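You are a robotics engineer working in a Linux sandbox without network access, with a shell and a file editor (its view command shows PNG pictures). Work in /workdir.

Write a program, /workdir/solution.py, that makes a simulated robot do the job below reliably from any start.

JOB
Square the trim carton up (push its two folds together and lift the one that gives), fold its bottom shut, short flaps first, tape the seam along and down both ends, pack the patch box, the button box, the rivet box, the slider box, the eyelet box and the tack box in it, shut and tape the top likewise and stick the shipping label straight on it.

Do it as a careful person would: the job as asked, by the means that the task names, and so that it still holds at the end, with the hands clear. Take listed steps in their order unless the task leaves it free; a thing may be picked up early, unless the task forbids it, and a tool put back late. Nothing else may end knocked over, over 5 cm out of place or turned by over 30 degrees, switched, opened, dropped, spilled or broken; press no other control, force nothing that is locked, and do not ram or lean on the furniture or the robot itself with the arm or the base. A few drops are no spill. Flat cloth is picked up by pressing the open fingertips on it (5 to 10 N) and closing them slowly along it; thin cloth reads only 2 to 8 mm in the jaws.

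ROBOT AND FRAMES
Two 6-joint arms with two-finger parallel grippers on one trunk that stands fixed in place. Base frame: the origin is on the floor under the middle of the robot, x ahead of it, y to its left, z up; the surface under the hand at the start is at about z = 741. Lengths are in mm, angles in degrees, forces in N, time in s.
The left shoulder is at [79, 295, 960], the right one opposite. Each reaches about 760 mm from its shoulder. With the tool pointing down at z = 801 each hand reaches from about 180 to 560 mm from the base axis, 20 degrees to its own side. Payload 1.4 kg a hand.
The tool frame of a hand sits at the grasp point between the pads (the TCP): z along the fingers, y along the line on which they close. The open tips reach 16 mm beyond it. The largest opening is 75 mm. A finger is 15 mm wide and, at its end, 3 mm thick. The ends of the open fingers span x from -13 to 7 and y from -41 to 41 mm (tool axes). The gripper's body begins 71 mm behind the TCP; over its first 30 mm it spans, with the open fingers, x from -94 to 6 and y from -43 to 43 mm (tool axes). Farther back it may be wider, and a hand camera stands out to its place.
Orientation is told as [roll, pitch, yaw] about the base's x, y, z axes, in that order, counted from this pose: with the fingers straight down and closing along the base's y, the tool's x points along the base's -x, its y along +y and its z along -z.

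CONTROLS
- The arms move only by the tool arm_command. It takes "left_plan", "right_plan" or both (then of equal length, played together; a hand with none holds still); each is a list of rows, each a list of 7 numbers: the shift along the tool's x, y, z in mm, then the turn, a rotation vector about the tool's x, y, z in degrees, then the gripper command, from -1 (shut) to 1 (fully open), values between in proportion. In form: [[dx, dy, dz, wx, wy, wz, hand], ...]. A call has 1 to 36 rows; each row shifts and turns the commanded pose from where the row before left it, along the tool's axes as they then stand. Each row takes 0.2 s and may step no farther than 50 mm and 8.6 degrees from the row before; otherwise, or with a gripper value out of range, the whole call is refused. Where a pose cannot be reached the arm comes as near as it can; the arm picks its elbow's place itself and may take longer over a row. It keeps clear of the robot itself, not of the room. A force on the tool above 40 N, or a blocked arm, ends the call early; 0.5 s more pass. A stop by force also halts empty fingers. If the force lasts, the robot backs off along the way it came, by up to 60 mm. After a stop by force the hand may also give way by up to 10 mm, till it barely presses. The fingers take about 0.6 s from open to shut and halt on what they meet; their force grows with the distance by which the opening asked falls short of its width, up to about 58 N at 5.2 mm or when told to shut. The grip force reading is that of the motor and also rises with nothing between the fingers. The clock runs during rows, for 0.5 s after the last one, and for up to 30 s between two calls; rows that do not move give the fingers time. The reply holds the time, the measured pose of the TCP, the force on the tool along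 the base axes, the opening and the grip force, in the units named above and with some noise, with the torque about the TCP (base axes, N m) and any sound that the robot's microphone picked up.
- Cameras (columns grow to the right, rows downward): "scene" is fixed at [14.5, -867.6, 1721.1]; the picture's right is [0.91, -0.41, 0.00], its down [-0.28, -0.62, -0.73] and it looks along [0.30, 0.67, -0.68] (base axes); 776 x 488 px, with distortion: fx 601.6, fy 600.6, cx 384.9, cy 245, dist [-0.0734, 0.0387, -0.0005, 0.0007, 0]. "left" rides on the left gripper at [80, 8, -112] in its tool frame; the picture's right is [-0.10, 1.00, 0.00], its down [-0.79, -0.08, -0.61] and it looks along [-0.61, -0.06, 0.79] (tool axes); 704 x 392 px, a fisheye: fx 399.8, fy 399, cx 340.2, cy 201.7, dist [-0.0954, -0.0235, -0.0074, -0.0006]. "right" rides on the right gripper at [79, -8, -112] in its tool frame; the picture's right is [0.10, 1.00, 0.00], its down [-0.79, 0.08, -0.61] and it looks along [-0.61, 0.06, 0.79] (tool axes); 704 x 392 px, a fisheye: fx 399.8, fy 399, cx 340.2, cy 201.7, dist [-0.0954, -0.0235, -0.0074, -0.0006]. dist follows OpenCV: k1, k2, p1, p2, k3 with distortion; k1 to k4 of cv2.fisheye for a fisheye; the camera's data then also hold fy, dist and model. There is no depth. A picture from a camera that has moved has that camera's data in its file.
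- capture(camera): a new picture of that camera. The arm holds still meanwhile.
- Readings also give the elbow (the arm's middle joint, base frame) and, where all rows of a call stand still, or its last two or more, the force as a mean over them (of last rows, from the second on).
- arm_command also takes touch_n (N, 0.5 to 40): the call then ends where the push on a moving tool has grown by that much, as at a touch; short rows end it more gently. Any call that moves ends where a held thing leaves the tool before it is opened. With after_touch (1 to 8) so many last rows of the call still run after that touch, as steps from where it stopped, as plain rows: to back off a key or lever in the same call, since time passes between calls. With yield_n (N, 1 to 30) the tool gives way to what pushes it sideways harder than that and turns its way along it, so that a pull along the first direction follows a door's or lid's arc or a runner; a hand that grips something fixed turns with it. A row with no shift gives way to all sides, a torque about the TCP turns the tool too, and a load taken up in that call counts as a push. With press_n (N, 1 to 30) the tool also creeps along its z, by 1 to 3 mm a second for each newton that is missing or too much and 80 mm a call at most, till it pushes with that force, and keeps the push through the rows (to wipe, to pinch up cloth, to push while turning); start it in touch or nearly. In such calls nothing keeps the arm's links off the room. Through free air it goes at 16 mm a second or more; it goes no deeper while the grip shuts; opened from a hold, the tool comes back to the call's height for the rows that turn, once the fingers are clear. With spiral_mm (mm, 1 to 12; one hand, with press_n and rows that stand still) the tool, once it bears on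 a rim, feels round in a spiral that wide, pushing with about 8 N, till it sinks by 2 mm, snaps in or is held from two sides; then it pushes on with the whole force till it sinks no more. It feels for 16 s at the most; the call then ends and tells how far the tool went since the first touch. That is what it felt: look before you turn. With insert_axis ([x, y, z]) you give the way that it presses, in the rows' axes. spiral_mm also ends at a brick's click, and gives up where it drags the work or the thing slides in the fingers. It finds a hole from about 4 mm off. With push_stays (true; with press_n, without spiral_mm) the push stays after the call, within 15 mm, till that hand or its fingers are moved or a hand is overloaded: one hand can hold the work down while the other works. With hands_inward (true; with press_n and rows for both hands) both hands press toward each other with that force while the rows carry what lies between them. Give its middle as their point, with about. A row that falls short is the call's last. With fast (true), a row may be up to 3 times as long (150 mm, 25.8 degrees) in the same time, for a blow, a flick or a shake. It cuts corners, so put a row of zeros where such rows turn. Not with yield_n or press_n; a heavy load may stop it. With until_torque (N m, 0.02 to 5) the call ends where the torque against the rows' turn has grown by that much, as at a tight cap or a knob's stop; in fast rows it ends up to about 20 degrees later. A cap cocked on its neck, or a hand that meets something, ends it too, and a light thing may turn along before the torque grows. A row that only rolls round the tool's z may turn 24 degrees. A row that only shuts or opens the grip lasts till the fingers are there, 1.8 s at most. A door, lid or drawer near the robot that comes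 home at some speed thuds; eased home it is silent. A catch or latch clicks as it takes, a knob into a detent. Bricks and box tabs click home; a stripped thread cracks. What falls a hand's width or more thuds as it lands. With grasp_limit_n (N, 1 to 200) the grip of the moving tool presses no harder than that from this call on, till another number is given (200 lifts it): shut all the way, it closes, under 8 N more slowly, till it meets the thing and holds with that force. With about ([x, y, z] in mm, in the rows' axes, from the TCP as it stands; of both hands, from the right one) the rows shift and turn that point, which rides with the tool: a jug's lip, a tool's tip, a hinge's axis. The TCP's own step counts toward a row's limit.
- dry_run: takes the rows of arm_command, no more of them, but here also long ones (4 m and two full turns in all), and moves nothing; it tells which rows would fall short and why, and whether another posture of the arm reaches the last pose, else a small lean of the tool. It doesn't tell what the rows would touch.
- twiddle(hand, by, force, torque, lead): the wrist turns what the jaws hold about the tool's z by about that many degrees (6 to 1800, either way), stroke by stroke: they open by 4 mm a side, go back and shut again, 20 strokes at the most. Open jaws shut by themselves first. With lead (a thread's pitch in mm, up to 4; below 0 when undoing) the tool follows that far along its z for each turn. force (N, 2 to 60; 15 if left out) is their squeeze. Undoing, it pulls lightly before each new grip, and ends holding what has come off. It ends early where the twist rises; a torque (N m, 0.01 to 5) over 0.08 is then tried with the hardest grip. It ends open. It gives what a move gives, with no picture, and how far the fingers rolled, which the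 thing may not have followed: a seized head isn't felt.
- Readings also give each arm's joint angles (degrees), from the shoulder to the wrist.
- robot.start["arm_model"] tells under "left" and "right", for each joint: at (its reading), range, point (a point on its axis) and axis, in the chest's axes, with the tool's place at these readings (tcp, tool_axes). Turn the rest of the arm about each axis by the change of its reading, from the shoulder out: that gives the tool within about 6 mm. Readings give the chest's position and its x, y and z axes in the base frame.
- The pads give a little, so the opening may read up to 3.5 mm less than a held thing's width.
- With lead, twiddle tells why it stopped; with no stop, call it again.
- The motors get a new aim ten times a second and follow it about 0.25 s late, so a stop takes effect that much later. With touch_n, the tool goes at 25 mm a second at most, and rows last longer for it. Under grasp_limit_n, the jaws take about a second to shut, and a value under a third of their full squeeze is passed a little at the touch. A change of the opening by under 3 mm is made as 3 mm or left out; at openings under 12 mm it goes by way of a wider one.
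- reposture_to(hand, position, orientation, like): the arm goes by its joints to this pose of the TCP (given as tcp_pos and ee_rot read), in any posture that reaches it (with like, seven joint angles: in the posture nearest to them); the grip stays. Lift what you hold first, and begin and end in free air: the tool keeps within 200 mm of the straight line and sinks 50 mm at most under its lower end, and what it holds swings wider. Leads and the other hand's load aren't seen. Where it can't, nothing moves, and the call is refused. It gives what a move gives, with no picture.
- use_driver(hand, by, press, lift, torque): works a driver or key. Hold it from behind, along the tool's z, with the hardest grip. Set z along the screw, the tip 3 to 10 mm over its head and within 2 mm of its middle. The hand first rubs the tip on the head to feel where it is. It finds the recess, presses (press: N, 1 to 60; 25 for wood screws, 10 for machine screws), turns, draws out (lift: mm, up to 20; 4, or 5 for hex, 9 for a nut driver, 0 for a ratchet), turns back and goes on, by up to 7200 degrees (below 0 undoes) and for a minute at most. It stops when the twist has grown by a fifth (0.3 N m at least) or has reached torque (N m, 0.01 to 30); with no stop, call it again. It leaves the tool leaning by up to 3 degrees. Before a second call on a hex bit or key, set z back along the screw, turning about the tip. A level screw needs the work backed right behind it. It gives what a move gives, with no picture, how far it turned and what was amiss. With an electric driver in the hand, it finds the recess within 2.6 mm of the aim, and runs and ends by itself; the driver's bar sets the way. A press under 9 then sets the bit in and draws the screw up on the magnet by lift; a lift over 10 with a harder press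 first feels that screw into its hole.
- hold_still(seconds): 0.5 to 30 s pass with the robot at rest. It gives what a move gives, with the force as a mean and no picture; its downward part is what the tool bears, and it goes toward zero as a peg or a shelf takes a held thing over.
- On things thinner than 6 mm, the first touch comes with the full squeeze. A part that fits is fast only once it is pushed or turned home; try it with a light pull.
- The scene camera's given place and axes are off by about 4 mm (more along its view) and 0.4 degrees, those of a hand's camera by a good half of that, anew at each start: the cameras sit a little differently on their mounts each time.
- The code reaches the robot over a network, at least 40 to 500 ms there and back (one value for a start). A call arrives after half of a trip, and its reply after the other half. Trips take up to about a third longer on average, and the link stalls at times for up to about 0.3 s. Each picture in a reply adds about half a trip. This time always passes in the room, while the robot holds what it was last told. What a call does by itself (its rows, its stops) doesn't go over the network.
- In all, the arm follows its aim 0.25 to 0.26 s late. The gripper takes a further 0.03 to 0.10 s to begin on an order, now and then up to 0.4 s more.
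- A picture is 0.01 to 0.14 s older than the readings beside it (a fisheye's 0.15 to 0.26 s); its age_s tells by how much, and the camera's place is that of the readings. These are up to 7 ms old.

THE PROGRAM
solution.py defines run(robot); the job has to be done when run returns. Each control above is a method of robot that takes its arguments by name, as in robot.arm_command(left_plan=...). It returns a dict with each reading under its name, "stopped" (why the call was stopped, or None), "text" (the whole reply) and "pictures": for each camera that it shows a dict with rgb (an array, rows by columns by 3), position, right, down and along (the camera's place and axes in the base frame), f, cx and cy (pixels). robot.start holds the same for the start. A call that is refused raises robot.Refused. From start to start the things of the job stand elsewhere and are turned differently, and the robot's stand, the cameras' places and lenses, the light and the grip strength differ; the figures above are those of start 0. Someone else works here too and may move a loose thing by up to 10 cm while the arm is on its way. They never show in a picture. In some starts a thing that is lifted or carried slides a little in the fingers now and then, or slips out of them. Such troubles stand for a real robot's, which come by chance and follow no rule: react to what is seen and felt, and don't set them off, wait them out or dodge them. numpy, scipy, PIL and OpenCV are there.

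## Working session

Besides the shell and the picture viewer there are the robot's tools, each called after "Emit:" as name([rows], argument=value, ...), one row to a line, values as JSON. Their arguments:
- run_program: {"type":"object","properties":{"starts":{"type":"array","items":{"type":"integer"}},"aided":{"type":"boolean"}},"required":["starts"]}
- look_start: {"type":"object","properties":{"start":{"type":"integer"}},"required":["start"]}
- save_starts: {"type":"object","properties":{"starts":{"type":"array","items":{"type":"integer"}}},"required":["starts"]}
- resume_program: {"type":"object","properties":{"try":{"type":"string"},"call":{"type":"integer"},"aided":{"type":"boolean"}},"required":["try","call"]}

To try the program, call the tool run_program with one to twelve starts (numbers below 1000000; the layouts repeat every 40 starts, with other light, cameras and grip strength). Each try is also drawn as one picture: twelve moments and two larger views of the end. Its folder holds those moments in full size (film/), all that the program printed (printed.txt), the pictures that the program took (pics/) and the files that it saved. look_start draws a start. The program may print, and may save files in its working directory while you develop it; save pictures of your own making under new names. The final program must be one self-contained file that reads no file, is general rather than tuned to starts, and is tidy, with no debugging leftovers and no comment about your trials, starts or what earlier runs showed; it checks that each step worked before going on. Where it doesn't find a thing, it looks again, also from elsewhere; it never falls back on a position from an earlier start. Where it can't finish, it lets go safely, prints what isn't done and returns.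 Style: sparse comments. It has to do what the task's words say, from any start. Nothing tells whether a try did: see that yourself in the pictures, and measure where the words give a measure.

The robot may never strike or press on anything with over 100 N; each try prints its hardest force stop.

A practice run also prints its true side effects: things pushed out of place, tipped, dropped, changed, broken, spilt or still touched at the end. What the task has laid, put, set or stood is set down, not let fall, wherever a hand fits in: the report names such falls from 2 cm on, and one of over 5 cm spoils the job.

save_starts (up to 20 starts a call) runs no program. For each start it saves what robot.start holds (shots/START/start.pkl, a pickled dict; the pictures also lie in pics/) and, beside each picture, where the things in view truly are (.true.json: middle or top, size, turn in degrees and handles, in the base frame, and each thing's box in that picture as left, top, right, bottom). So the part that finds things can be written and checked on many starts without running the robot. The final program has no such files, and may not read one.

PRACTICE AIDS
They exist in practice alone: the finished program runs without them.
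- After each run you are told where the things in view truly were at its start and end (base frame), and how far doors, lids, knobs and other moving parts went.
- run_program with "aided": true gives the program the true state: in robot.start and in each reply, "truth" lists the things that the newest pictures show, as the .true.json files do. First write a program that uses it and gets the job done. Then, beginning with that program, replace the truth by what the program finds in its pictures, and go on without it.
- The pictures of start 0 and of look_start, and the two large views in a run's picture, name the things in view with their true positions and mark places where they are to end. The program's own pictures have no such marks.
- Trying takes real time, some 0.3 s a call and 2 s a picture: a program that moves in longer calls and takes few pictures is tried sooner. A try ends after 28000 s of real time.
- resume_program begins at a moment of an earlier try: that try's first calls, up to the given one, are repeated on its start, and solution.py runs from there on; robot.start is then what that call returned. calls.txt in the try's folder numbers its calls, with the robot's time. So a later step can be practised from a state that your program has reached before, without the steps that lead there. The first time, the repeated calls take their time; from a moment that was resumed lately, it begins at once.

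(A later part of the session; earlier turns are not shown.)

Emit:
run_program(starts=[30,31,32,33,34,35,36,37,38,39])

```text
start 30: the program ran to its end; ended at 915 s after 441 calls; force stops 0; side effects: none; picture: runs/114_start30/film.png
truly, at the start (base frame, mm): trim carton middle [416.0, -107.0, 743.0], turned -70.0 degrees; patch box middle [690.0, -46.0, 758.0], turned -79.0 degrees; trim carton inside top [374.0, -122.0, 829.0], turned -70.0 degrees; button box middle [390.0, 143.0, 757.0], turned -90.0 degrees; rivet box middle [477.0, 295.0, 755.0], turned 166.0 degrees; slider box middle [369.0, 308.0, 755.0], turned -66.0 degrees; eyelet box middle [656.0, 125.0, 754.0], turned 133.0 degrees; tack box middle [568.0, 176.0, 754.0], turned 164.0 degrees; shipping label middle [685.0, -409.0, 815.0], turned -102.0 degrees; trim carton left bottom flap middle [319.0, -104.0, 750.0], turned to 0.0 degrees (shut 90.0, open 0.0); trim carton front bottom flap middle [328.0, -138.0, 743.0], turned to 0.0 degrees (shut 90.0, open 0.0); trim carton left wall middle [404.0, -74.0, 750.0], turned to 2.0 degrees (shut 90.0, open 0.0); trim carton back bottom flap middle [385.0, -298.0, 753.0], turned to 0.0 degrees (shut 90.0, open 0.0); trim carton left top flap middle [489.0, -43.0, 750.0], turned to 0.0 degrees (shut 90.0, open 0.0); trim carton front top flap middle [504.0, -75.0, 743.0], turned to 0.0 degrees (shut 90.0, open 0.0); trim carton back wall middle [473.0, -267.0, 753.0], turned to 178.0 degrees (shut 90.0, open 0.0)
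truly, at the end (base frame, mm): trim carton middle [474.0, 14.0, 793.0], turned -105.0 degrees; patch box middle [678.0, 9.0, 758.0], turned -75.0 degrees; button box middle [408.0, 400.0, 757.0], turned -75.0 degrees; slider box middle [369.0, 308.0, 755.0], turned -66.0 degrees; eyelet box middle [329.0, 423.0, 754.0], turned 136.0 degrees; shipping label middle [685.0, -409.0, 815.0], turned -102.0 degrees; trim carton right top flap middle [358.0, -84.0, 883.0], turned to -0.0 degrees (shut 90.0, open 0.0); trim carton back top flap middle [305.0, 53.0, 887.0], turned to -0.3 degrees (shut 90.0, open 0.0); trim carton left top flap middle [421.0, 151.0, 883.0], turned to 0.3 degrees (shut 90.0, open 0.0); trim carton right wall middle [357.0, -84.0, 793.0], turned to 87.7 degrees (shut 90.0, open 0.0); trim carton back wall middle [305.0, 53.0, 793.0], turned to 92.3 degrees (shut 90.0, open 0.0); trim carton front top flap middle [473.0, 14.0, 887.0], turned to 0.7 degrees (shut 90.0, open 0.0); trim carton left wall middle [421.0, 151.0, 793.0], turned to 87.7 degrees (shut 90.0, open 0.0); trim carton right bottom flap middle [367.0, -42.0, 751.0], turned to 95.5 degrees (shut 90.0, open 0.0); trim carton back bottom flap middle [346.0, 41.0, 743.0], turned to 90.4 degrees (shut 90.0, open 0.0); trim carton left bottom flap middle [411.0, 109.0, 751.0], turned to 95.4 degrees (shut 90.0, open 0.0)
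truly, parts that move: trim carton left bottom flap turns from 90 (shut) to 0 (open) degrees: 0 at the start, 0 to 169.1 on the way, 95.4 at the end; trim carton front bottom flap turns from 90 (shut) to 0 (open) degrees: 0 at the start, -1 to 90.5 on the way, 90.4 at the end; trim carton left wall turns from 90 (shut) to 0 (open) degrees: 2 at the start, 2 to 135 on the way, 87.7 at the end; trim carton back bottom flap turns from 90 (shut) to 0 (open) degrees: 0 at the start, 0 to 90.5 on the way, 90.4 at the end; trim carton left top flap turns from 90 (shut) to 0 (open) degrees: 0 at the start, 0 to 0.3 on the way, 0.3 at the end; trim carton front top flap turns from 90 (shut) to 0 (open) degrees: 0 at the start, -0.2 to 3.6 on the way, 0.7 at the end; trim carton back wall turns from 90 (shut) to 0 (open) degrees: 178 at the start, 45 to 178 on the way, 92.3 at the end; trim carton back top flap turns from 90 (shut) to 0 (open) degrees: 0 at the start, -0.4 to 0.7 on the way, -0.3 at the end
Could not pack the patch box: the patch box lies otherwise than planned for.
Not done: pack the patch box, pack the button box, pack the rivet box, pack the slider box, pack the eyelet box, pack the tack box, fold the short top flaps, fold the long top flaps, tape the top, put the tape gun back, lay the label on, press the label down.

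start 31: the program ran to its end; ended at 1790 s after 803 calls; force stops 0; side effects: none; picture: runs/114_start31/film.png
truly, at the start (base frame, mm): trim carton middle [521.0, -119.0, 743.0], turned -94.0 degrees; patch box middle [496.0, 110.0, 758.0], turned 171.0 degrees; trim carton inside top [477.0, -116.0, 829.0], turned -94.0 degrees; button box middle [629.0, 94.0, 757.0], turned 53.0 degrees; rivet box middle [365.0, 122.0, 755.0], turned -84.0 degrees; slider box middle [581.0, 261.0, 755.0], turned -51.0 degrees; eyelet box middle [724.0, 194.0, 754.0], turned -103.0 degrees; tack box middle [465.0, 274.0, 754.0], turned -113.0 degrees; shipping label middle [550.0, -509.0, 815.0], turned -86.0 degrees; trim carton back bottom flap middle [416.0, -282.0, 753.0], turned to 0.0 degrees (shut 90.0, open 0.0); trim carton front bottom flap middle [427.0, -113.0, 743.0], turned to 0.0 degrees (shut 90.0, open 0.0); trim carton left bottom flap middle [434.0, -78.0, 750.0], turned to 0.0 degrees (shut 90.0, open 0.0); trim carton right bottom flap middle [417.0, -318.0, 746.0], turned to -0.0 degrees (shut 90.0, open 0.0); trim carton back wall middle [509.0, -289.0, 753.0], turned to 178.0 degrees (shut 90.0, open 0.0); trim carton left wall middle [523.0, -84.0, 750.0], turned to 2.0 degrees (shut 90.0, open 0.0); trim carton back top flap middle [603.0, -295.0, 753.0], turned to 0.0 degrees (shut 90.0, open 0.0)
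truly, at the end (base frame, mm): trim carton middle [505.0, -21.0, 793.0], turned -106.0 degrees; shipping label middle [373.0, 12.0, 846.0], turned -17.0 degrees; trim carton right top flap middle [397.0, -75.0, 835.0], turned to 96.2 degrees (shut 90.0, open 0.0); trim carton back top flap middle [378.0, 9.0, 844.0], turned to 90.3 degrees (shut 90.0, open 0.0); trim carton right wall middle [386.0, -117.0, 793.0], turned to 87.7 degrees (shut 90.0, open 0.0); trim carton left top flap middle [444.0, 76.0, 835.0], turned to 96.5 degrees (shut 90.0, open 0.0); trim carton back wall middle [336.0, 22.0, 793.0], turned to 92.3 degrees (shut 90.0, open 0.0); trim carton front top flap middle [463.0, -9.0, 844.0], turned to 90.3 degrees (shut 90.0, open 0.0); trim carton left wall middle [455.0, 117.0, 793.0], turned to 87.7 degrees (shut 90.0, open 0.0)
truly, parts that move: trim carton back bottom flap turns from 90 (shut) to 0 (open) degrees: 0 at the start, 0 to 90.5 on the way, 90 at the end; trim carton front bottom flap turns from 90 (shut) to 0 (open) degrees: 0 at the start, -1.8 to 90.5 on the way, 90 at the end; trim carton left bottom flap turns from 90 (shut) to 0 (open) degrees: 0 at the start, 0 to 164.2 on the way, 89.7 at the end; trim carton right bottom flap turns from 90 (shut) to 0 (open) degrees: -0 at the start, -0 to 161 on the way, 92.6 at the end; trim carton back wall turns from 90 (shut) to 0 (open) degrees: 178 at the start, 45 to 178 on the way, 92.3 at the end; trim carton left wall turns from 90 (shut) to 0 (open) degrees: 2 at the start, 2 to 135 on the way, 87.7 at the end; trim carton back top flap turns from 90 (shut) to 0 (open) degrees: 0 at the start, -2.1 to 90.5 on the way, 90.3 at the end; trim carton left top flap turns from 90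 (shut) to 0 (open) degrees: 0 at the start, 0 to 164.2 on the way, 96.5 at the end
The carton is packed, taped and labelled.

start 32: the program ran to its end; ended at 337 s after 171 calls; force stops 0; side effects: tc carton is still touched; tc carton left is still touched; tc carton right is still touched; picture: runs/114_start32/film.png
truly, at the start (base frame, mm): trim carton middle [375.0, -25.0, 743.0], turned -90.0 degrees; patch box middle [381.0, 275.0, 758.0], turned -178.0 degrees; trim carton inside top [330.0, -25.0, 829.0], turned -90.0 degrees; button box middle [265.0, 204.0, 757.0], turned -118.0 degrees; rivet box middle [404.0, 197.0, 755.0], turned 41.0 degrees; slider box middle [231.0, 306.0, 755.0], turned 162.0 degrees; eyelet box middle [576.0, -22.0, 755.0], turned 44.0 degrees; tack box middle [578.0, 303.0, 754.0], turned -145.0 degrees; shipping label middle [450.0, -415.0, 815.0], turned -90.0 degrees; red tape gun middle [379.0, -553.0, 769.0], turned 5.0 degrees; trim carton left wall middle [375.0, 10.0, 750.0], turned to 2.0 degrees (shut 90.0, open 0.0); trim carton left bottom flap middle [285.0, 10.0, 750.0], turned to 0.0 degrees (shut 90.0, open 0.0); trim carton right bottom flap middle [285.0, -230.0, 746.0], turned to -0.0 degrees (shut 90.0, open 0.0); label feeder middle [511.0, -415.0, 777.0], turned -90.0 degrees; trim carton left top flap middle [465.0, 10.0, 750.0], turned to 0.0 degrees (shut 90.0, open 0.0); trim carton right wall middle [375.0, -230.0, 746.0], turned to 2.0 degrees (shut 90.0, open 0.0)
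truly, at the end (base frame, mm): trim carton middle [331.0, -3.0, 807.0], turned -96.0 degrees; patch box middle [374.0, 462.0, 758.0], turned -75.0 degrees; button box middle [434.0, 380.0, 757.0], turned -75.0 degrees; rivet box middle [370.0, 302.0, 755.0], turned 31.0 degrees; slider box middle [231.0, 306.0, 755.0], turned 162.0 degrees; eyelet box middle [475.0, 487.0, 754.0], turned 180.0 degrees; tack box middle [578.0, 303.0, 754.0], turned -145.0 degrees; shipping label middle [450.0, -415.0, 815.0], turned -90.0 degrees; trim carton right wall middle [325.0, -164.0, 825.0], turned to 79.3 degrees (shut 90.0, open 0.0); trim carton right bottom flap middle [236.0, -160.0, 834.0], turned to -0.1 degrees (shut 90.0, open 0.0); trim carton left wall middle [346.0, 55.0, 930.0], turned to 79.3 degrees (shut 90.0, open 0.0); trim carton right top flap middle [414.0, -168.0, 815.0], turned to -0.2 degrees (shut 90.0, open 0.0); trim carton left bottom flap middle [257.0, 59.0, 939.0], turned to -0.0 degrees (shut 90.0, open 0.0); trim carton left top flap middle [435.0, 51.0, 920.0], turned to 0.0 degrees (shut 90.0, open 0.0); trim carton front bottom flap middle [238.0, 1.0, 817.0], turned to 0.1 degrees (shut 90.0, open 0.0); trim carton back wall middle [340.0, -106.0, 947.0], turned to 100.7 degrees (shut 90.0, open 0.0)
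truly, parts that move: trim carton left wall turns from 90 (shut) to 0 (open) degrees: 2 at the start, 2 to 79.3 on the way, 79.3 at the end; trim carton left bottom flap turns from 90 (shut) to 0 (open) degrees: 0 at the start, 0 to 0 on the way, -0 at the end; trim carton right bottom flap turns from 90 (shut) to 0 (open) degrees: -0 at the start, -0.1 to -0 on the way, -0.1 at the end; trim carton left top flap turns from 90 (shut) to 0 (open) degrees: 0 at the start, 0 to 0 on the way, 0 at the end; trim carton right wall turns from 90 (shut) to 0 (open) degrees: 2 at the start, 2 to 79.3 on the way, 79.3 at the end; trim carton back wall turns from 90 (shut) to 0 (open) degrees: 178 at the start, 100.7 to 178 on the way, 100.7 at the end; trim carton front bottom flap turns from 90 (shut) to 0 (open) degrees: 0 at the start, 0 to 0.1 on the way, 0.1 at the end; trim carton back bottom flap turns from 90 (shut) to 0 (open) degrees: 0 at the start, 0 to 0.1 on the way, 0.1 at the end
Could not square the carton up: an arm was stopped.
Not done: square the carton up, stand it bottom up, get the tape gun ready, fold the short bottom flaps, fold the long bottom flaps, tape the bottom, turn the carton over, pack the patch box, pack the button box, pack the rivet box, pack the slider box, pack the eyelet box, pack the tack box, fold the short top flaps, fold the long top flaps, tape the top, put the tape gun back, lay the label on, press the label down.

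start 33: the program ran to its end; ended at 1530 s after 791 calls; force stops 0; side effects: none; picture: runs/114_start33/film.png
truly, at the start (base frame, mm): trim carton middle [436.0, -9.0, 743.0], turned -73.0 degrees; patch box middle [569.0, 208.0, 758.0], turned -76.0 degrees; trim carton inside top [393.0, -22.0, 829.0], turned -73.0 degrees; button box middle [620.0, 35.0, 758.0], turned -133.0 degrees; rivet box middle [321.0, 338.0, 755.0], turned -98.0 degrees; slider box middle [543.0, 321.0, 755.0], turned 146.0 degrees; eyelet box middle [404.0, 272.0, 754.0], turned -120.0 degrees; tack box middle [482.0, 438.0, 754.0], turned -26.0 degrees; shipping label middle [503.0, -351.0, 815.0], turned -94.0 degrees; trim carton front bottom flap middle [346.0, -36.0, 743.0], turned to 0.0 degrees (shut 90.0, open 0.0); trim carton left bottom flap middle [339.0, -1.0, 750.0], turned to 0.0 degrees (shut 90.0, open 0.0); trim carton back bottom flap middle [394.0, -199.0, 753.0], turned to 0.0 degrees (shut 90.0, open 0.0); trim carton left wall middle [426.0, 24.0, 750.0], turned to 2.0 degrees (shut 90.0, open 0.0); trim carton right bottom flap middle [408.0, -232.0, 746.0], turned to -0.0 degrees (shut 90.0, open 0.0); trim carton back wall middle [484.0, -172.0, 753.0], turned to 178.0 degrees (shut 90.0, open 0.0); trim carton left top flap middle [512.0, 50.0, 750.0], turned to 0.0 degrees (shut 90.0, open 0.0)
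truly, at the end (base frame, mm): trim carton middle [504.0, -16.0, 793.0], turned -104.0 degrees; shipping label middle [377.0, 13.0, 846.0], turned -15.0 degrees; trim carton right top flap middle [399.0, -75.0, 836.0], turned to 96.1 degrees (shut 90.0, open 0.0); trim carton back top flap middle [376.0, 9.0, 844.0], turned to 90.3 degrees (shut 90.0, open 0.0); trim carton left top flap middle [439.0, 77.0, 838.0], turned to 93.0 degrees (shut 90.0, open 0.0); trim carton right wall middle [390.0, -117.0, 793.0], turned to 87.7 degrees (shut 90.0, open 0.0); trim carton back wall middle [334.0, 19.0, 793.0], turned to 92.3 degrees (shut 90.0, open 0.0); trim carton front top flap middle [462.0, -6.0, 844.0], turned to 90.2 degrees (shut 90.0, open 0.0); trim carton left wall middle [448.0, 120.0, 793.0], turned to 87.7 degrees (shut 90.0, open 0.0)
truly, parts that move: trim carton front bottom flap turns from 90 (shut) to 0 (open) degrees: 0 at the start, -0.8 to 90.5 on the way, 90 at the end; trim carton left bottom flap turns from 90 (shut) to 0 (open) degrees: 0 at the start, 0 to 164.7 on the way, 93 at the end; trim carton back bottom flap turns from 90 (shut) to 0 (open) degrees: 0 at the start, 0 to 90.4 on the way, 90 at the end; trim carton left wall turns from 90 (shut) to 0 (open) degrees: 2 at the start, 2 to 135 on the way, 87.7 at the end; trim carton right bottom flap turns from 90 (shut) to 0 (open) degrees: -0 at the start, -0.1 to 159.2 on the way, 92.6 at the end; trim carton back wall turns from 90 (shut) to 0 (open) degrees: 178 at the start, 45 to 178 on the way, 92.3 at the end; trim carton left top flap turns from 90 (shut) to 0 (open) degrees: 0 at the start, 0 to 160.3 on the way, 93 at the end; trim carton front top flap turns from 90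 (shut) to 0 (open) degrees: 0 at the start, 0 to 90.4 on the way, 90.2 at the end
The carton is packed, taped and labelled.

start 34: the program ran to its end; ended at 1565 s after 721 calls; force stops 0; side effects: none; picture: runs/114_start34/film.png
truly, at the start (base frame, mm): trim carton middle [425.0, -125.0, 743.0], turned -90.0 degrees; patch box middle [643.0, 181.0, 758.0], turned -51.0 degrees; trim carton inside top [380.0, -125.0, 829.0], turned -90.0 degrees; button box middle [348.0, 89.0, 757.0], turned -173.0 degrees; rivet box middle [287.0, 221.0, 755.0], turned -8.0 degrees; slider box middle [387.0, 197.0, 755.0], turned 31.0 degrees; eyelet box middle [253.0, 76.0, 754.0], turned 121.0 degrees; tack box middle [586.0, 73.0, 754.0], turned -84.0 degrees; shipping label middle [500.0, -515.0, 815.0], turned -90.0 degrees; trim carton front bottom flap middle [331.0, -125.0, 743.0], turned to 0.0 degrees (shut 90.0, open 0.0); trim carton left bottom flap middle [335.0, -90.0, 750.0], turned to 0.0 degrees (shut 90.0, open 0.0); trim carton back bottom flap middle [331.0, -295.0, 753.0], turned to 0.0 degrees (shut 90.0, open 0.0); trim carton right bottom flap middle [335.0, -330.0, 746.0], turned to -0.0 degrees (shut 90.0, open 0.0); trim carton left wall middle [425.0, -90.0, 750.0], turned to 2.0 degrees (shut 90.0, open 0.0); trim carton back wall middle [425.0, -295.0, 753.0], turned to 178.0 degrees (shut 90.0, open 0.0); trim carton right wall middle [425.0, -330.0, 746.0], turned to 2.0 degrees (shut 90.0, open 0.0)
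truly, at the end (base frame, mm): trim carton middle [507.0, -16.0, 793.0], turned -105.0 degrees; shipping label middle [374.0, 12.0, 846.0], turned -15.0 degrees; trim carton right top flap middle [401.0, -74.0, 835.0], turned to 96.7 degrees (shut 90.0, open 0.0); trim carton back top flap middle [379.0, 10.0, 844.0], turned to 90.3 degrees (shut 90.0, open 0.0); trim carton left top flap middle [444.0, 78.0, 836.0], turned to 95.9 degrees (shut 90.0, open 0.0); trim carton right wall middle [391.0, -115.0, 793.0], turned to 87.7 degrees (shut 90.0, open 0.0); trim carton back wall middle [337.0, 21.0, 793.0], turned to 92.3 degrees (shut 90.0, open 0.0); trim carton front top flap middle [465.0, -5.0, 844.0], turned to 90.3 degrees (shut 90.0, open 0.0); trim carton left wall middle [453.0, 120.0, 793.0], turned to 87.7 degrees (shut 90.0, open 0.0)
truly, parts that move: trim carton front bottom flap turns from 90 (shut) to 0 (open) degrees: 0 at the start, -0.8 to 90.4 on the way, 90 at the end; trim carton left bottom flap turns from 90 (shut) to 0 (open) degrees: 0 at the start, 0 to 162.2 on the way, 89.7 at the end; trim carton back bottom flap turns from 90 (shut) to 0 (open) degrees: 0 at the start, -0.2 to 90.5 on the way, 90 at the end; trim carton right bottom flap turns from 90 (shut) to 0 (open) degrees: -0 at the start, -0 to 162.5 on the way, 95 at the end; trim carton left wall turns from 90 (shut) to 0 (open) degrees: 2 at the start, 2 to 135 on the way, 87.7 at the end; trim carton back wall turns from 90 (shut) to 0 (open) degrees: 178 at the start, 45 to 178 on the way, 92.3 at the end; trim carton right wall turns from 90 (shut) to 0 (open) degrees: 2 at the start, 2 to 135 on the way, 87.7 at the end; trim carton left top flap turns from 90 (shut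) to 0 (open) degrees: 0 at the start, 0 to 163.5 on the way, 95.9 at the end
The carton is packed, taped and labelled.

start 35: the program ran to its end; ended at 1447 s after 772 calls; force stops 0; side effects: none; picture: runs/114_start35/film.png
truly, at the start (base frame, mm): trim carton middle [425.0, -75.0, 743.0], turned -90.0 degrees; patch box middle [529.0, 265.0, 758.0], turned -51.0 degrees; trim carton inside top [380.0, -75.0, 829.0], turned -90.0 degrees; button box middle [396.0, 107.0, 757.0], turned 22.0 degrees; rivet box middle [389.0, 310.0, 755.0], turned -76.0 degrees; slider box middle [291.0, 272.0, 755.0], turned 103.0 degrees; eyelet box middle [393.0, 208.0, 754.0], turned -176.0 degrees; tack box middle [625.0, 289.0, 754.0], turned 76.0 degrees; shipping label middle [500.0, -465.0, 815.0], turned -90.0 degrees; trim carton front bottom flap middle [331.0, -75.0, 743.0], turned to 0.0 degrees (shut 90.0, open 0.0); trim carton left bottom flap middle [335.0, -40.0, 750.0], turned to 0.0 degrees (shut 90.0, open 0.0); trim carton left wall middle [425.0, -40.0, 750.0], turned to 2.0 degrees (shut 90.0, open 0.0); trim carton back bottom flap middle [331.0, -245.0, 753.0], turned to 0.0 degrees (shut 90.0, open 0.0); trim carton back wall middle [425.0, -245.0, 753.0], turned to 178.0 degrees (shut 90.0, open 0.0); trim carton left top flap middle [515.0, -40.0, 750.0], turned to 0.0 degrees (shut 90.0, open 0.0); trim carton front top flap middle [519.0, -75.0, 743.0], turned to 0.0 degrees (shut 90.0, open 0.0)
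truly, at the end (base frame, mm): trim carton middle [507.0, -15.0, 793.0], turned -103.0 degrees; shipping label middle [373.0, 9.0, 846.0], turned -12.0 degrees; trim carton right top flap middle [402.0, -75.0, 836.0], turned to 95.4 degrees (shut 90.0, open 0.0); trim carton back top flap middle [378.0, 8.0, 844.0], turned to 90.3 degrees (shut 90.0, open 0.0); trim carton left top flap middle [440.0, 78.0, 838.0], turned to 93.1 degrees (shut 90.0, open 0.0); trim carton right wall middle [394.0, -118.0, 793.0], turned to 87.7 degrees (shut 90.0, open 0.0); trim carton back wall middle [336.0, 17.0, 793.0], turned to 92.3 degrees (shut 90.0, open 0.0); trim carton front top flap middle [465.0, -5.0, 844.0], turned to 90.2 degrees (shut 90.0, open 0.0); trim carton left wall middle [448.0, 120.0, 793.0], turned to 87.7 degrees (shut 90.0, open 0.0)
truly, parts that move: trim carton front bottom flap turns from 90 (shut) to 0 (open) degrees: 0 at the start, -1.4 to 90.4 on the way, 90 at the end; trim carton left bottom flap turns from 90 (shut) to 0 (open) degrees: 0 at the start, 0 to 166 on the way, 92.1 at the end; trim carton left wall turns from 90 (shut) to 0 (open) degrees: 2 at the start, 2 to 135 on the way, 87.7 at the end; trim carton back bottom flap turns from 90 (shut) to 0 (open) degrees: 0 at the start, 0 to 90.5 on the way, 90 at the end; trim carton back wall turns from 90 (shut) to 0 (open) degrees: 178 at the start, 45 to 178 on the way, 92.3 at the end; trim carton left top flap turns from 90 (shut) to 0 (open) degrees: 0 at the start, 0 to 161.3 on the way, 93.1 at the end; trim carton front top flap turns from 90 (shut) to 0 (open) degrees: 0 at the start, 0 to 90.4 on the way, 90.2 at the end; trim carton back top flap turns from 90 (shut)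 to 0 (open) degrees: 0 at the start, -1.3 to 90.4 on the way, 90.3 at the end
The carton is packed, taped and labelled.

start 36: the program ran to its end; ended at 1785 s after 902 calls; force stops 1, the hardest at 49 N; side effects: none; picture: runs/114_start36/film.png
truly, at the start (base frame, mm): trim carton middle [417.0, -2.0, 743.0], turned -94.0 degrees; patch box middle [571.0, 327.0, 758.0], turned -22.0 degrees; trim carton inside top [373.0, 0.0, 829.0], turned -94.0 degrees; button box middle [335.0, 276.0, 757.0], turned 30.0 degrees; rivet box middle [438.0, 410.0, 755.0], turned -169.0 degrees; slider box middle [428.0, 262.0, 755.0], turned -82.0 degrees; eyelet box middle [672.0, -25.0, 754.0], turned -79.0 degrees; tack box middle [538.0, 243.0, 754.0], turned -81.0 degrees; shipping label middle [578.0, -360.0, 815.0], turned -88.0 degrees; trim carton front bottom flap middle [324.0, 3.0, 743.0], turned to 0.0 degrees (shut 90.0, open 0.0); trim carton left bottom flap middle [330.0, 38.0, 750.0], turned to 0.0 degrees (shut 90.0, open 0.0); trim carton back bottom flap middle [313.0, -166.0, 753.0], turned to 0.0 degrees (shut 90.0, open 0.0); trim carton left wall middle [419.0, 33.0, 750.0], turned to 2.0 degrees (shut 90.0, open 0.0); trim carton right bottom flap middle [315.0, -201.0, 746.0], turned to -0.0 degrees (shut 90.0, open 0.0); trim carton back wall middle [407.0, -172.0, 753.0], turned to 178.0 degrees (shut 90.0, open 0.0); trim carton right wall middle [404.0, -207.0, 746.0], turned to 2.0 degrees (shut 90.0, open 0.0)
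truly, at the end (base frame, mm): trim carton middle [507.0, -13.0, 793.0], turned -102.0 degrees; shipping label middle [375.0, 15.0, 846.0], turned -12.0 degrees; trim carton right top flap middle [403.0, -74.0, 835.0], turned to 96.3 degrees (shut 90.0, open 0.0); trim carton back top flap middle [378.0, 8.0, 844.0], turned to 90.3 degrees (shut 90.0, open 0.0); trim carton left top flap middle [439.0, 79.0, 839.0], turned to 91.7 degrees (shut 90.0, open 0.0); trim carton right wall middle [395.0, -117.0, 793.0], turned to 87.7 degrees (shut 90.0, open 0.0); trim carton back wall middle [335.0, 17.0, 793.0], turned to 92.3 degrees (shut 90.0, open 0.0); trim carton front top flap middle [464.0, -3.0, 844.0], turned to 90.2 degrees (shut 90.0, open 0.0); trim carton left wall middle [446.0, 122.0, 793.0], turned to 87.7 degrees (shut 90.0, open 0.0)
truly, parts that move: trim carton front bottom flap turns from 90 (shut) to 0 (open) degrees: 0 at the start, -0.8 to 90.4 on the way, 90 at the end; trim carton left bottom flap turns from 90 (shut) to 0 (open) degrees: 0 at the start, 0 to 162.5 on the way, 90.8 at the end; trim carton back bottom flap turns from 90 (shut) to 0 (open) degrees: 0 at the start, -2.1 to 90.5 on the way, 90 at the end; trim carton left wall turns from 90 (shut) to 0 (open) degrees: 2 at the start, 2 to 135 on the way, 87.7 at the end; trim carton right bottom flap turns from 90 (shut) to 0 (open) degrees: -0 at the start, -0 to 161.7 on the way, 91.9 at the end; trim carton back wall turns from 90 (shut) to 0 (open) degrees: 178 at the start, 45 to 178 on the way, 92.3 at the end; trim carton right wall turns from 90 (shut) to 0 (open) degrees: 2 at the start, 2 to 135 on the way, 87.7 at the end; trim carton front top flap turns from 90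 (shut) to 0 (open) degrees: 0 at the start, -0.7 to 90.3 on the way, 90.2 at the end
The carton is packed, taped and labelled.

start 37: the program ran to its end; ended at 1242 s after 661 calls; force stops 0; side effects: none; picture: runs/114_start37/film.png
truly, at the start (base frame, mm): trim carton middle [363.0, -5.0, 743.0], turned -92.0 degrees; patch box middle [335.0, 420.0, 758.0], turned -16.0 degrees; trim carton inside top [319.0, -4.0, 829.0], turned -92.0 degrees; button box middle [467.0, 478.0, 757.0], turned 144.0 degrees; rivet box middle [261.0, 312.0, 755.0], turned -133.0 degrees; slider box middle [380.0, 272.0, 755.0], turned 115.0 degrees; eyelet box middle [471.0, 290.0, 754.0], turned 83.0 degrees; tack box middle [259.0, 204.0, 754.0], turned 165.0 degrees; shipping label middle [618.0, -292.0, 815.0], turned -104.0 degrees; trim carton front bottom flap middle [270.0, -3.0, 743.0], turned to 0.0 degrees (shut 90.0, open 0.0); trim carton left bottom flap middle [275.0, 32.0, 750.0], turned to 0.0 degrees (shut 90.0, open 0.0); trim carton left wall middle [364.0, 30.0, 750.0], turned to 2.0 degrees (shut 90.0, open 0.0); trim carton back bottom flap middle [265.0, -172.0, 753.0], turned to 0.0 degrees (shut 90.0, open 0.0); trim carton back wall middle [358.0, -175.0, 753.0], turned to 178.0 degrees (shut 90.0, open 0.0); trim carton left top flap middle [454.0, 27.0, 750.0], turned to 0.0 degrees (shut 90.0, open 0.0); trim carton front top flap middle [457.0, -8.0, 743.0], turned to 0.0 degrees (shut 90.0, open 0.0)
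truly, at the end (base frame, mm): trim carton middle [503.0, -17.0, 793.0], turned -104.0 degrees; shipping label middle [372.0, 11.0, 846.0], turned -14.0 degrees; trim carton right top flap middle [398.0, -76.0, 836.0], turned to 95.2 degrees (shut 90.0, open 0.0); trim carton back top flap middle [375.0, 8.0, 844.0], turned to 90.3 degrees (shut 90.0, open 0.0); trim carton left top flap middle [438.0, 77.0, 836.0], turned to 95.9 degrees (shut 90.0, open 0.0); trim carton right wall middle [389.0, -118.0, 793.0], turned to 87.7 degrees (shut 90.0, open 0.0); trim carton back wall middle [333.0, 18.0, 793.0], turned to 92.3 degrees (shut 90.0, open 0.0); trim carton left wall middle [446.0, 119.0, 793.0], turned to 87.7 degrees (shut 90.0, open 0.0); trim carton front top flap middle [461.0, -6.0, 844.0], turned to 90.3 degrees (shut 90.0, open 0.0)
truly, parts that move: trim carton front bottom flap turns from 90 (shut) to 0 (open) degrees: 0 at the start, -1.3 to 90.4 on the way, 90 at the end; trim carton left bottom flap turns from 90 (shut) to 0 (open) degrees: 0 at the start, 0 to 162.6 on the way, 91.2 at the end; trim carton left wall turns from 90 (shut) to 0 (open) degrees: 2 at the start, 2 to 135 on the way, 87.7 at the end; trim carton back bottom flap turns from 90 (shut) to 0 (open) degrees: 0 at the start, 0 to 90.4 on the way, 90 at the end; trim carton back wall turns from 90 (shut) to 0 (open) degrees: 178 at the start, 45 to 178 on the way, 92.3 at the end; trim carton left top flap turns from 90 (shut) to 0 (open) degrees: 0 at the start, 0 to 165.9 on the way, 95.9 at the end; trim carton front top flap turns from 90 (shut) to 0 (open) degrees: 0 at the start, 0 to 90.4 on the way, 90.3 at the end; trim carton back top flap turns from 90 (shut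) to 0 (open) degrees: 0 at the start, -1.2 to 90.4 on the way, 90.3 at the end
The carton is packed, taped and labelled.

start 38: the program ran to its end; ended at 467 s after 221 calls; force stops 0; side effects: none; picture: runs/114_start38/film.png
truly, at the start (base frame, mm): trim carton middle [428.0, -52.0, 743.0], turned -85.0 degrees; patch box middle [608.0, 251.0, 758.0], turned 55.0 degrees; trim carton inside top [384.0, -55.0, 829.0], turned -85.0 degrees; button box middle [392.0, 337.0, 757.0], turned 98.0 degrees; rivet box middle [429.0, 249.0, 755.0], turned -20.0 degrees; slider box middle [561.0, 341.0, 755.0], turned 18.0 degrees; eyelet box middle [557.0, 160.0, 754.0], turned -162.0 degrees; tack box middle [330.0, 223.0, 754.0], turned 133.0 degrees; shipping label middle [552.0, -402.0, 815.0], turned -91.0 degrees; trim carton left bottom flap middle [336.0, -24.0, 750.0], turned to 0.0 degrees (shut 90.0, open 0.0); trim carton front bottom flap middle [335.0, -59.0, 743.0], turned to 0.0 degrees (shut 90.0, open 0.0); trim carton left wall middle [426.0, -17.0, 750.0], turned to 2.0 degrees (shut 90.0, open 0.0); trim carton back bottom flap middle [348.0, -229.0, 753.0], turned to 0.0 degrees (shut 90.0, open 0.0); trim carton back wall middle [442.0, -221.0, 753.0], turned to 178.0 degrees (shut 90.0, open 0.0); trim carton left top flap middle [515.0, -10.0, 750.0], turned to 0.0 degrees (shut 90.0, open 0.0); trim carton front top flap middle [522.0, -45.0, 743.0], turned to 0.0 degrees (shut 90.0, open 0.0)
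truly, at the end (base frame, mm): trim carton middle [428.0, -52.0, 743.0], turned -85.0 degrees; patch box middle [608.0, 251.0, 758.0], turned 55.0 degrees; trim carton inside top [384.0, -55.0, 829.0], turned -85.0 degrees; button box middle [392.0, 337.0, 757.0], turned 98.0 degrees; rivet box middle [512.0, 441.0, 755.0], turned -75.0 degrees; slider box middle [561.0, 341.0, 755.0], turned 18.0 degrees; eyelet box middle [624.0, 171.0, 754.0], turned -162.0 degrees; tack box middle [410.0, 442.0, 754.0], turned -135.0 degrees; shipping label middle [552.0, -402.0, 815.0], turned -91.0 degrees; trim carton back bottom flap middle [348.0, -229.0, 753.0], turned to 0.0 degrees (shut 90.0, open 0.0); trim carton front bottom flap middle [335.0, -59.0, 743.0], turned to 0.0 degrees (shut 90.0, open 0.0); trim carton left bottom flap middle [336.0, -24.0, 750.0], turned to 0.0 degrees (shut 90.0, open 0.0); trim carton back wall middle [442.0, -221.0, 753.0], turned to 178.0 degrees (shut 90.0, open 0.0); trim carton left wall middle [426.0, -17.0, 750.0], turned to 2.0 degrees (shut 90.0, open 0.0); trim carton back top flap middle [535.0, -214.0, 753.0], turned to 0.0 degrees (shut 90.0, open 0.0); trim carton front top flap middle [522.0, -45.0, 743.0], turned to 0.0 degrees (shut 90.0, open 0.0)
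truly, parts that move: trim carton left bottom flap turns from 90 (shut) to 0 (open) degrees: 0 at the start, 0 to 0 on the way, 0 at the end; trim carton front bottom flap turns from 90 (shut) to 0 (open) degrees: 0 at the start, 0 to 0 on the way, 0 at the end; trim carton left wall turns from 90 (shut) to 0 (open) degrees: 2 at the start, 2 to 2 on the way, 2 at the end; trim carton back bottom flap turns from 90 (shut) to 0 (open) degrees: 0 at the start, 0 to 0 on the way, 0 at the end; trim carton back wall turns from 90 (shut) to 0 (open) degrees: 178 at the start, 178 to 178 on the way, 178 at the end; trim carton left top flap turns from 90 (shut) to 0 (open) degrees: 0 at the start, 0 to 0 on the way, 0 at the end; trim carton front top flap turns from 90 (shut) to 0 (open) degrees: 0 at the start, 0 to 0 on the way, 0 at the end; trim carton back top flap turns from 90 (shut) to 0 (open) degrees: 0 at the start, 0 to 0 on the way, 0 at the end
Could not make room for the carton: the eyelet box is not where it was.
Not done: make room for the carton, square the carton up, stand it bottom up, get the tape gun ready, fold the short bottom flaps, fold the long bottom flaps, tape the bottom, turn the carton over, pack the patch box, pack the button box, pack the rivet box, pack the slider box, pack the eyelet box, pack the tack box, fold the short top flaps, fold the long top flaps, tape the top, put the tape gun back, lay the label on, press the label down.

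start 39: the program ran to its end; ended at 2065 s after 889 calls; force stops 0; side effects: none; picture: runs/114_start39/film.png
truly, at the start (base frame, mm): trim carton middle [255.0, -91.0, 743.0], turned -88.0 degrees; patch box middle [512.0, 267.0, 758.0], turned 82.0 degrees; trim carton inside top [210.0, -92.0, 829.0], turned -88.0 degrees; button box middle [392.0, 184.0, 757.0], turned 165.0 degrees; rivet box middle [283.0, 253.0, 755.0], turned -18.0 degrees; slider box middle [418.0, 277.0, 755.0], turned 45.0 degrees; eyelet box middle [535.0, 26.0, 754.0], turned -47.0 degrees; tack box middle [497.0, 112.0, 754.0], turned -152.0 degrees; shipping label middle [517.0, -452.0, 815.0], turned -97.0 degrees; trim carton front top flap middle [349.0, -88.0, 743.0], turned to 0.0 degrees (shut 90.0, open 0.0); trim carton left wall middle [254.0, -56.0, 750.0], turned to 2.0 degrees (shut 90.0, open 0.0); trim carton left top flap middle [344.0, -53.0, 750.0], turned to 0.0 degrees (shut 90.0, open 0.0); trim carton back wall middle [259.0, -261.0, 753.0], turned to 178.0 degrees (shut 90.0, open 0.0); trim carton back top flap middle [353.0, -258.0, 753.0], turned to 0.0 degrees (shut 90.0, open 0.0); trim carton front bottom flap middle [161.0, -93.0, 743.0], turned to 0.0 degrees (shut 90.0, open 0.0); trim carton left bottom flap middle [164.0, -58.0, 750.0], turned to 0.0 degrees (shut 90.0, open 0.0)
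truly, at the end (base frame, mm): trim carton middle [507.0, -15.0, 793.0], turned -104.0 degrees; shipping label middle [381.0, 16.0, 846.0], turned -15.0 degrees; trim carton right top flap middle [401.0, -73.0, 836.0], turned to 95.8 degrees (shut 90.0, open 0.0); trim carton back top flap middle [379.0, 11.0, 844.0], turned to 90.3 degrees (shut 90.0, open 0.0); trim carton left top flap middle [443.0, 79.0, 837.0], turned to 94.8 degrees (shut 90.0, open 0.0); trim carton right wall middle [392.0, -115.0, 793.0], turned to 87.7 degrees (shut 90.0, open 0.0); trim carton back wall middle [337.0, 21.0, 793.0], turned to 92.3 degrees (shut 90.0, open 0.0); trim carton left wall middle [452.0, 121.0, 793.0], turned to 87.7 degrees (shut 90.0, open 0.0); trim carton front top flap middle [465.0, -4.0, 844.0], turned to 90.3 degrees (shut 90.0, open 0.0)
truly, parts that move: trim carton front top flap turns from 90 (shut) to 0 (open) degrees: 0 at the start, -0.1 to 90.4 on the way, 90.3 at the end; trim carton left wall turns from 90 (shut) to 0 (open) degrees: 2 at the start, 2 to 135 on the way, 87.7 at the end; trim carton left top flap turns from 90 (shut) to 0 (open) degrees: 0 at the start, 0 to 160.4 on the way, 94.8 at the end; trim carton back wall turns from 90 (shut) to 0 (open) degrees: 178 at the start, 45 to 178 on the way, 92.3 at the end; trim carton back top flap turns from 90 (shut) to 0 (open) degrees: 0 at the start, -0.9 to 90.4 on the way, 90.3 at the end; trim carton front bottom flap turns from 90 (shut) to 0 (open) degrees: 0 at the start, -0.7 to 90.5 on the way, 90 at the end; trim carton left bottom flap turns from 90 (shut) to 0 (open) degrees: 0 at the start, 0 to 164 on the way, 92.9 at the end; trim carton right top flap turns from 90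 (shut) to 0 (open) degrees: -0 at the start, -0 to 159 on the way, 95.8 at the end
The carton is packed, taped and labelled.
```

```bash
cd /workdir; cp solution.py old/final_114.py; NOMOCK=1 python3 mk.py t1.py; sed -n '/def grasp/,$p' src/h_boxes.py
```

```text
    def grasp(self, s, name, how):
        """Shuts a hand on a box; returns the box's pose in the hand."""
        arms, box, self.handled = self.arms, self.boxes[name], name
        self.mind_boxes()
        self.park(OTHER[s])
        arms.travel(grip=OPEN, still=2, **{s: back(box_grip(box, *how), 85)})
        for others, ahead in ((self.neighbours([name]), 30), ((), 0)):
            guess, box = box, self.see_box(s, name, box, others)
            self.mind_boxes(name)
            pose = box_grip(box, *how)
            with arms.supposing(OPEN, "table"):
                room = arms.ease(s, [pose, back(pose, 30)])
            if room < 0 or (box[2] != guess[2]).any() or norm((box[0] - guess[0]) @ pose[1] / (2, 1, 3)) > 10 + ahead / 2:
                self.handled = None
                raise Failed("the %s lies otherwise than planned for" % name)
            arms.reach(s, back(pose, ahead), 3 if ahead else 1, 15 + ahead / 6)
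        arms.jaws(s, SHUT, grasp_limit_n=14)
        width = arms.jaws(s, SHUT)
        if not -5 < width - 2 * box[2][how[0]] < 3 + abs(how[3]) / 3:
            raise Failed("the %s is not in the fingers" % name)
        centre, R = in_hand(arms.pose(s), box[0], box[1])
        arms.holds[s], self.taken_at[s] = width - abs(how[3]) / 3, pose
        note("grasped %s %s w %.1f" % (name, how, width))
        return centre * V(1, 0, 1), R

    def pick(self, s, name, how):
        arms, held, half = self.arms, self.grasp(s, name, how), self.boxes[name][2]
        arms.load[s] = np.array([[*held[0] + held[1] @ ((half - 14) * V(i, j, -1)), 16] for i in (1, -1) for j in (1, -1)])
        arms.go(step=20, **{s: arms.first_in_reach(s, raised(arms.cmd[s], 50), back(raised(arms.cmd[s], 30), 25), back(arms.cmd[s], 60))})
        return held

    def leave_box(self, s, name, goal):
        arms = self.arms
        arms.release(s)
        arms.jaws(s, OPEN)
        arms.go(**{s: [back(arms.cmd[s], 70)] * 3})
        self.see_box(s, name, goal)
        self.mind_boxes()
        self.handled = None

    def packing_grip(self, box):
        return self.arms.easiest("left", [(how, approach(box_grip(box, *how))) for how in ((1, 1, 0, 0, -10), (1, -1, 0, 0, -10))])

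    def free_grips(self, box):
        """The hands and grips that have room around a box, the surest first."""
        grips = [(axis, flip, lean, twist, end * np.sign(lean) * (box[2][1 - axis] - 12)) for end in (0, 1) for twist in (0, 15, -15, 30, -30)
                 for lean in (0, 15, 25, 35, 42, 50, -15, -28)[end:] for axis in (1, 0) for flip in (1, -1) if axis or not twist or box[2][0] < 30]
        grips.sort(key=lambda how: 2 * (how[0] == 0 and box[2][0] > 30) + (not 0 <= how[2] < 45))
        return ((s, how) for s in SIDES for how in grips if self.arms.ease(s, approach(box_grip(box, *how)), 5) > 6)

    def has_room(self, box):
        room = self.arms.room
        return self.table.holds(footprint([box])) and distance(footprint([box]), room["boxes"] + room["carton"] + room["leaflet"]) > 8

    def rolling_grip(self, box):
        """The room, and the best hand and grip, for rolling a box that has tipped over back onto a broad side."""
        options = [(-99, None)]
        for s, flip, lean in itertools.product(SIDES, (1, -1), (40, 50, 30)):
            way, goal = box_roll(box, flip, lean)
            if self.has_room(goal):
                options.append((self.arms.ease(s, [back(way[0], 85), *way, back(way[-1], 70)], 0), (s, flip, lean)))
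        return max(options, key=lambda option: option[0])

    def next_grip(self, box):
        return self.rolling_grip(box) if is_tipped(box) else self.packing_grip(box)

    def lay_flat(self, name, s, flip, lean):
        self.grasp(s, name, (0, flip, lean, 0))
        way, goal = box_roll(self.boxes[name], flip, lean)
        self.arms.go(step=10, **{s: way[1:]})
        self.leave_box(s, name, goal)

    def plan_nudge(self, box):
        """The hand, way, slant and length of a push that brings a box toward where it can be gripped; or None."""
        arms, pushes = self.arms, []
        for way in (rz(angle) @ box[1][:, 0] for angle in range(0, 360, 90)):
            clear = itertools.takewhile(lambda far, way=way: self.has_room(shifted(box, way * far)), range(30, 211, 20))
            with arms.supposing(OPEN):
                pushes += itertools.islice(((far, way) for far in clear if any(self.free_grips(shifted(box, way * (far - 10))))), 1)
        slants = [slanted(lean, spin) for lean in (0, 20, -20, 35, -35, 48, -48, 60, -60) for spin in range(0, 360, 15)]
        for depth, (far, way), s in itertools.product((14, 6, 0), sorted(pushes, key=lambda push: push[0] - 15 * push[1][1]), SIDES):
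            far = min(far, 60 if depth else 30)
            options = ((R, box_nudge(box, way, R) + box_nudge(box, way, R, far + 9)) for R in slants if depth_behind(way, R) > depth)
            with arms.supposing(SHUT):
                room, R = arms.easiest(s, options, 12)
            if room > 6:
                note("nudge %s %s depth %.0f from %s by %s room %.0f" % (s, I(R[:, 2] * 100), depth_behind(way, R), box[0][:2], I(way * far), room))
                return s, way, R, far
        return None

    def nudge(self, name):
        """Pushes a box that no hand can grip; tells whether there is room for that."""
        arms, guess = self.arms, self.boxes[name]
        self.mind_boxes(name)
        plan = self.plan_nudge(guess)
        if not plan:
            return False
        (s, way, R, far), self.handled = plan, name
        self.mind_boxes()
        self.park(OTHER[s])
        arms.travel(grip=SHUT, still=4, **{s: box_nudge(guess, way, R)[2]})
        box = self.see_box(s, name, guess)
        if norm((box[0] - guess[0])[:2]) < 15 and (box[2] == guess[2]).all():
            start, end = box_nudge(box, way, R), box_nudge(box, way, R, far + 9)
            arms.reach(s, start[1], 2)
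            arms.reach(s, start[0], 2, step=8)
            if depth_behind(way, R) > 6:
                for part in np.linspace(0, far + 9, 4)[1:]:
                    arms.reach(s, box_nudge(box, way, R, part)[0], step=8)
            else:
                arms.go(step=6, **{s: [arms.bend(s, pose, way * pull - EZ * 3, TIP) for pose, pull in ((start[0], 0), (end[0], 1))]})
            arms.go(step=12, **{s: end[1:] + end[2:] * 2})
            self.see_box(s, name, shifted(box, way * far))
        self.mind_boxes()
        self.handled = None
        return True

    def intrusion(self, spot):
        """How far a spot lies inside the area that the work on the carton takes."""
        return max(0, np.interp(spot[0], (520, 660), (self.work_edge, 190)) - spot[1])

    def plan_shift(self, name):
        """The hand, grip and goal that move a box out of the work area and to where it can be packed, as far as may be; or None."""
        arms, box = self.arms, self.boxes[name]
        self.mind_boxes(name)
        others = np.array([b[0][:2] for b in arms.room["boxes"]] + [(0, 0)])
        grid = [V(x, y) for x in range(270, 641, 20) for y in range(100, 561, 20) if x > self.table.near + 45 and y < self.table.left - 28]

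        def elbow_room(spot):
            return np.linalg.norm(others - spot, axis=1).min()

        def merit(spot):
            far = norm(spot - V(60, 300))
            return min(elbow_room(spot), 100) - abs(far - 370) / 6 - max(far - 485, 0) - abs(spot[1] - 380) / 20

        def options(s, how, spot):
            goals = (box_at(box, spot, yaw) for yaw in range(0, 360, 15))
            goals = [goal for goal in goals if apart([goal], arms.room["boxes"]) > 12 and self.has_room(goal)]
            rooms = [arms.ease(s, approach(box_grip(goal, *how), 70), 7) for goal in goals]
            return [(min(room, self.next_grip(goal)[0]), (s, how, goal)) for room, goal in zip(rooms, goals) if room > 8]

        grid = sorted((p for p in grid if norm(p - box[0][:2]) > 30 and elbow_room(p) > 60), key=merit, reverse=True)
        grips = list(itertools.islice(self.free_grips(box), 5))
        if grips and grips[0][0] == "left":
            depths = [0, *range(20, int(self.intrusion(box[0])) - 29, 20)]
            tiers = [[p for p in grid if depth - 20 < self.intrusion(p) <= depth] for depth in depths]
        else:
            tiers = [[p for p in grid if norm(p - V(60, -300)) < 660]]
        for spots in tiers:
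            plans = []
            for (s, how), spot in itertools.product(grips, spots[:40]):
                plans += options(s, how, spot) if s == grips[0][0] else []
                if any(room > 8 for room, _ in plans):
                    break
            if plans:
                return best(plans)
        return None

    def shift_one(self, names):
        """Moves the first of these boxes that can be moved; tells whether there was one."""
        for name in names:
            with self.arms.supposing(OPEN):
                plan = self.plan_shift(name)
            if plan:
                s, how, goal = plan
                note("shift %s %s %s from %s to %s" % (name, s, how, self.boxes[name][0][:2], goal[0][:2]))
                pose = holding(self.pick(s, name, how), *goal[:2])
                self.arms.travel(**{s: raised(pose, 50)})
                self.arms.reach(s, raised(pose, -2), step=20)
                self.leave_box(s, name, goal)
                return True
        return False

    def neighbours(self, names):
        return [other for other, box in self.boxes.items() if other not in names
                and min(norm(box[0] - self.boxes[name][0]) for name in names) < 150]

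    def free(self, names):
        """Moves one of these boxes, or else one that is in their way; tells whether it could."""
        return self.shift_one(names) or any(map(self.nudge, names)) or self.shift_one(self.neighbours(names))

    def clear_work_area(self, move, depth):
        for _ in range(14):
            names = sorted((name for name, box in self.boxes.items() if self.intrusion(box[0]) > depth), key=lambda name: self.boxes[name][0][0])
            if not names or not move(names):
                break
        self.mind_boxes()

    def make_room(self):
        self.work_edge = max(300, self.squaring_place("boxes").centre[1] + 380)
        self.clear_work_area(self.shift_one, 5)
        self.centre_flat_carton()
        self.clear_work_area(self.free, 45)
        self.clear_work_area(self.shift_one, 5)

    def pack(self, name):
        self.settle((392, 35), -15, 16, 5)
        self.work_edge = 240
        for _ in range(8):
            if name not in self.boxes:
                return
            self.mind_boxes(name)
            with self.arms.supposing(OPEN):
                room, how = self.next_grip(self.boxes[name])
            if room < 6:
                if not self.free([name]):
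                    break
            elif is_tipped(self.boxes[name]):
                self.lay_flat(name, *how)
            else:
                self.put_in(name, self.pick("left", name, how))
        self.handled = name
        raise Failed("the %s cannot be reached" % name)

    def put_in(self, name, held):
        arms, carton = self.arms, self.carton
        side, height, roll = SLOTS[name]
        half, out = BOXES[name] / 2, np.sign(side)
        floor = V(*carton.centre[:2], TABLE + 4)

        def over_slot(up):
            tilt, R = turn(carton.seam, roll * out), carton.R
            R = R @ rz(180) if holding(held, floor, R)[1][:, 0] @ carton.seam < 0 else R
            return holding(held, floor + EZ * (height + up) + carton.across * side + tilt @ (carton.across * out * half[1] + EZ * half[2]), tilt @ R)

        way = [(floor + EZ * z - carton.seam * (10 + 100 * tip) + carton.across * 6,
                axes(-EZ - (carton.seam + carton.across * 0.6) * tip, carton.seam)) for z, tip in ((240, 0.25), (160, 0), (85 + height * 0.9, 0))]
        arms.travel(left=way[0])
        arms.go(left=way[1:], step=25)
        arms.reach("left", over_slot(40), 3, tolerance=2)
        arms.reach("left", over_slot(-1))
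        arms.release("left")
        arms.jaws("left", opening(2 * half[1] + 7))
        arms.reach("left", back(over_slot(0), 28))
        arms.go(left=way[:0:-1], step=25)
        view = arms.picture("left")
        note("packed", self, keep=("packed", [view], name, carton))
        arms.go(left=way[0])
        if not in_carton([view], name, carton):
            raise Failed("the %s is not in the carton" % name)
        del self.boxes[name]
        self.handled = None
        if not self.boxes:
            self.watch()
```

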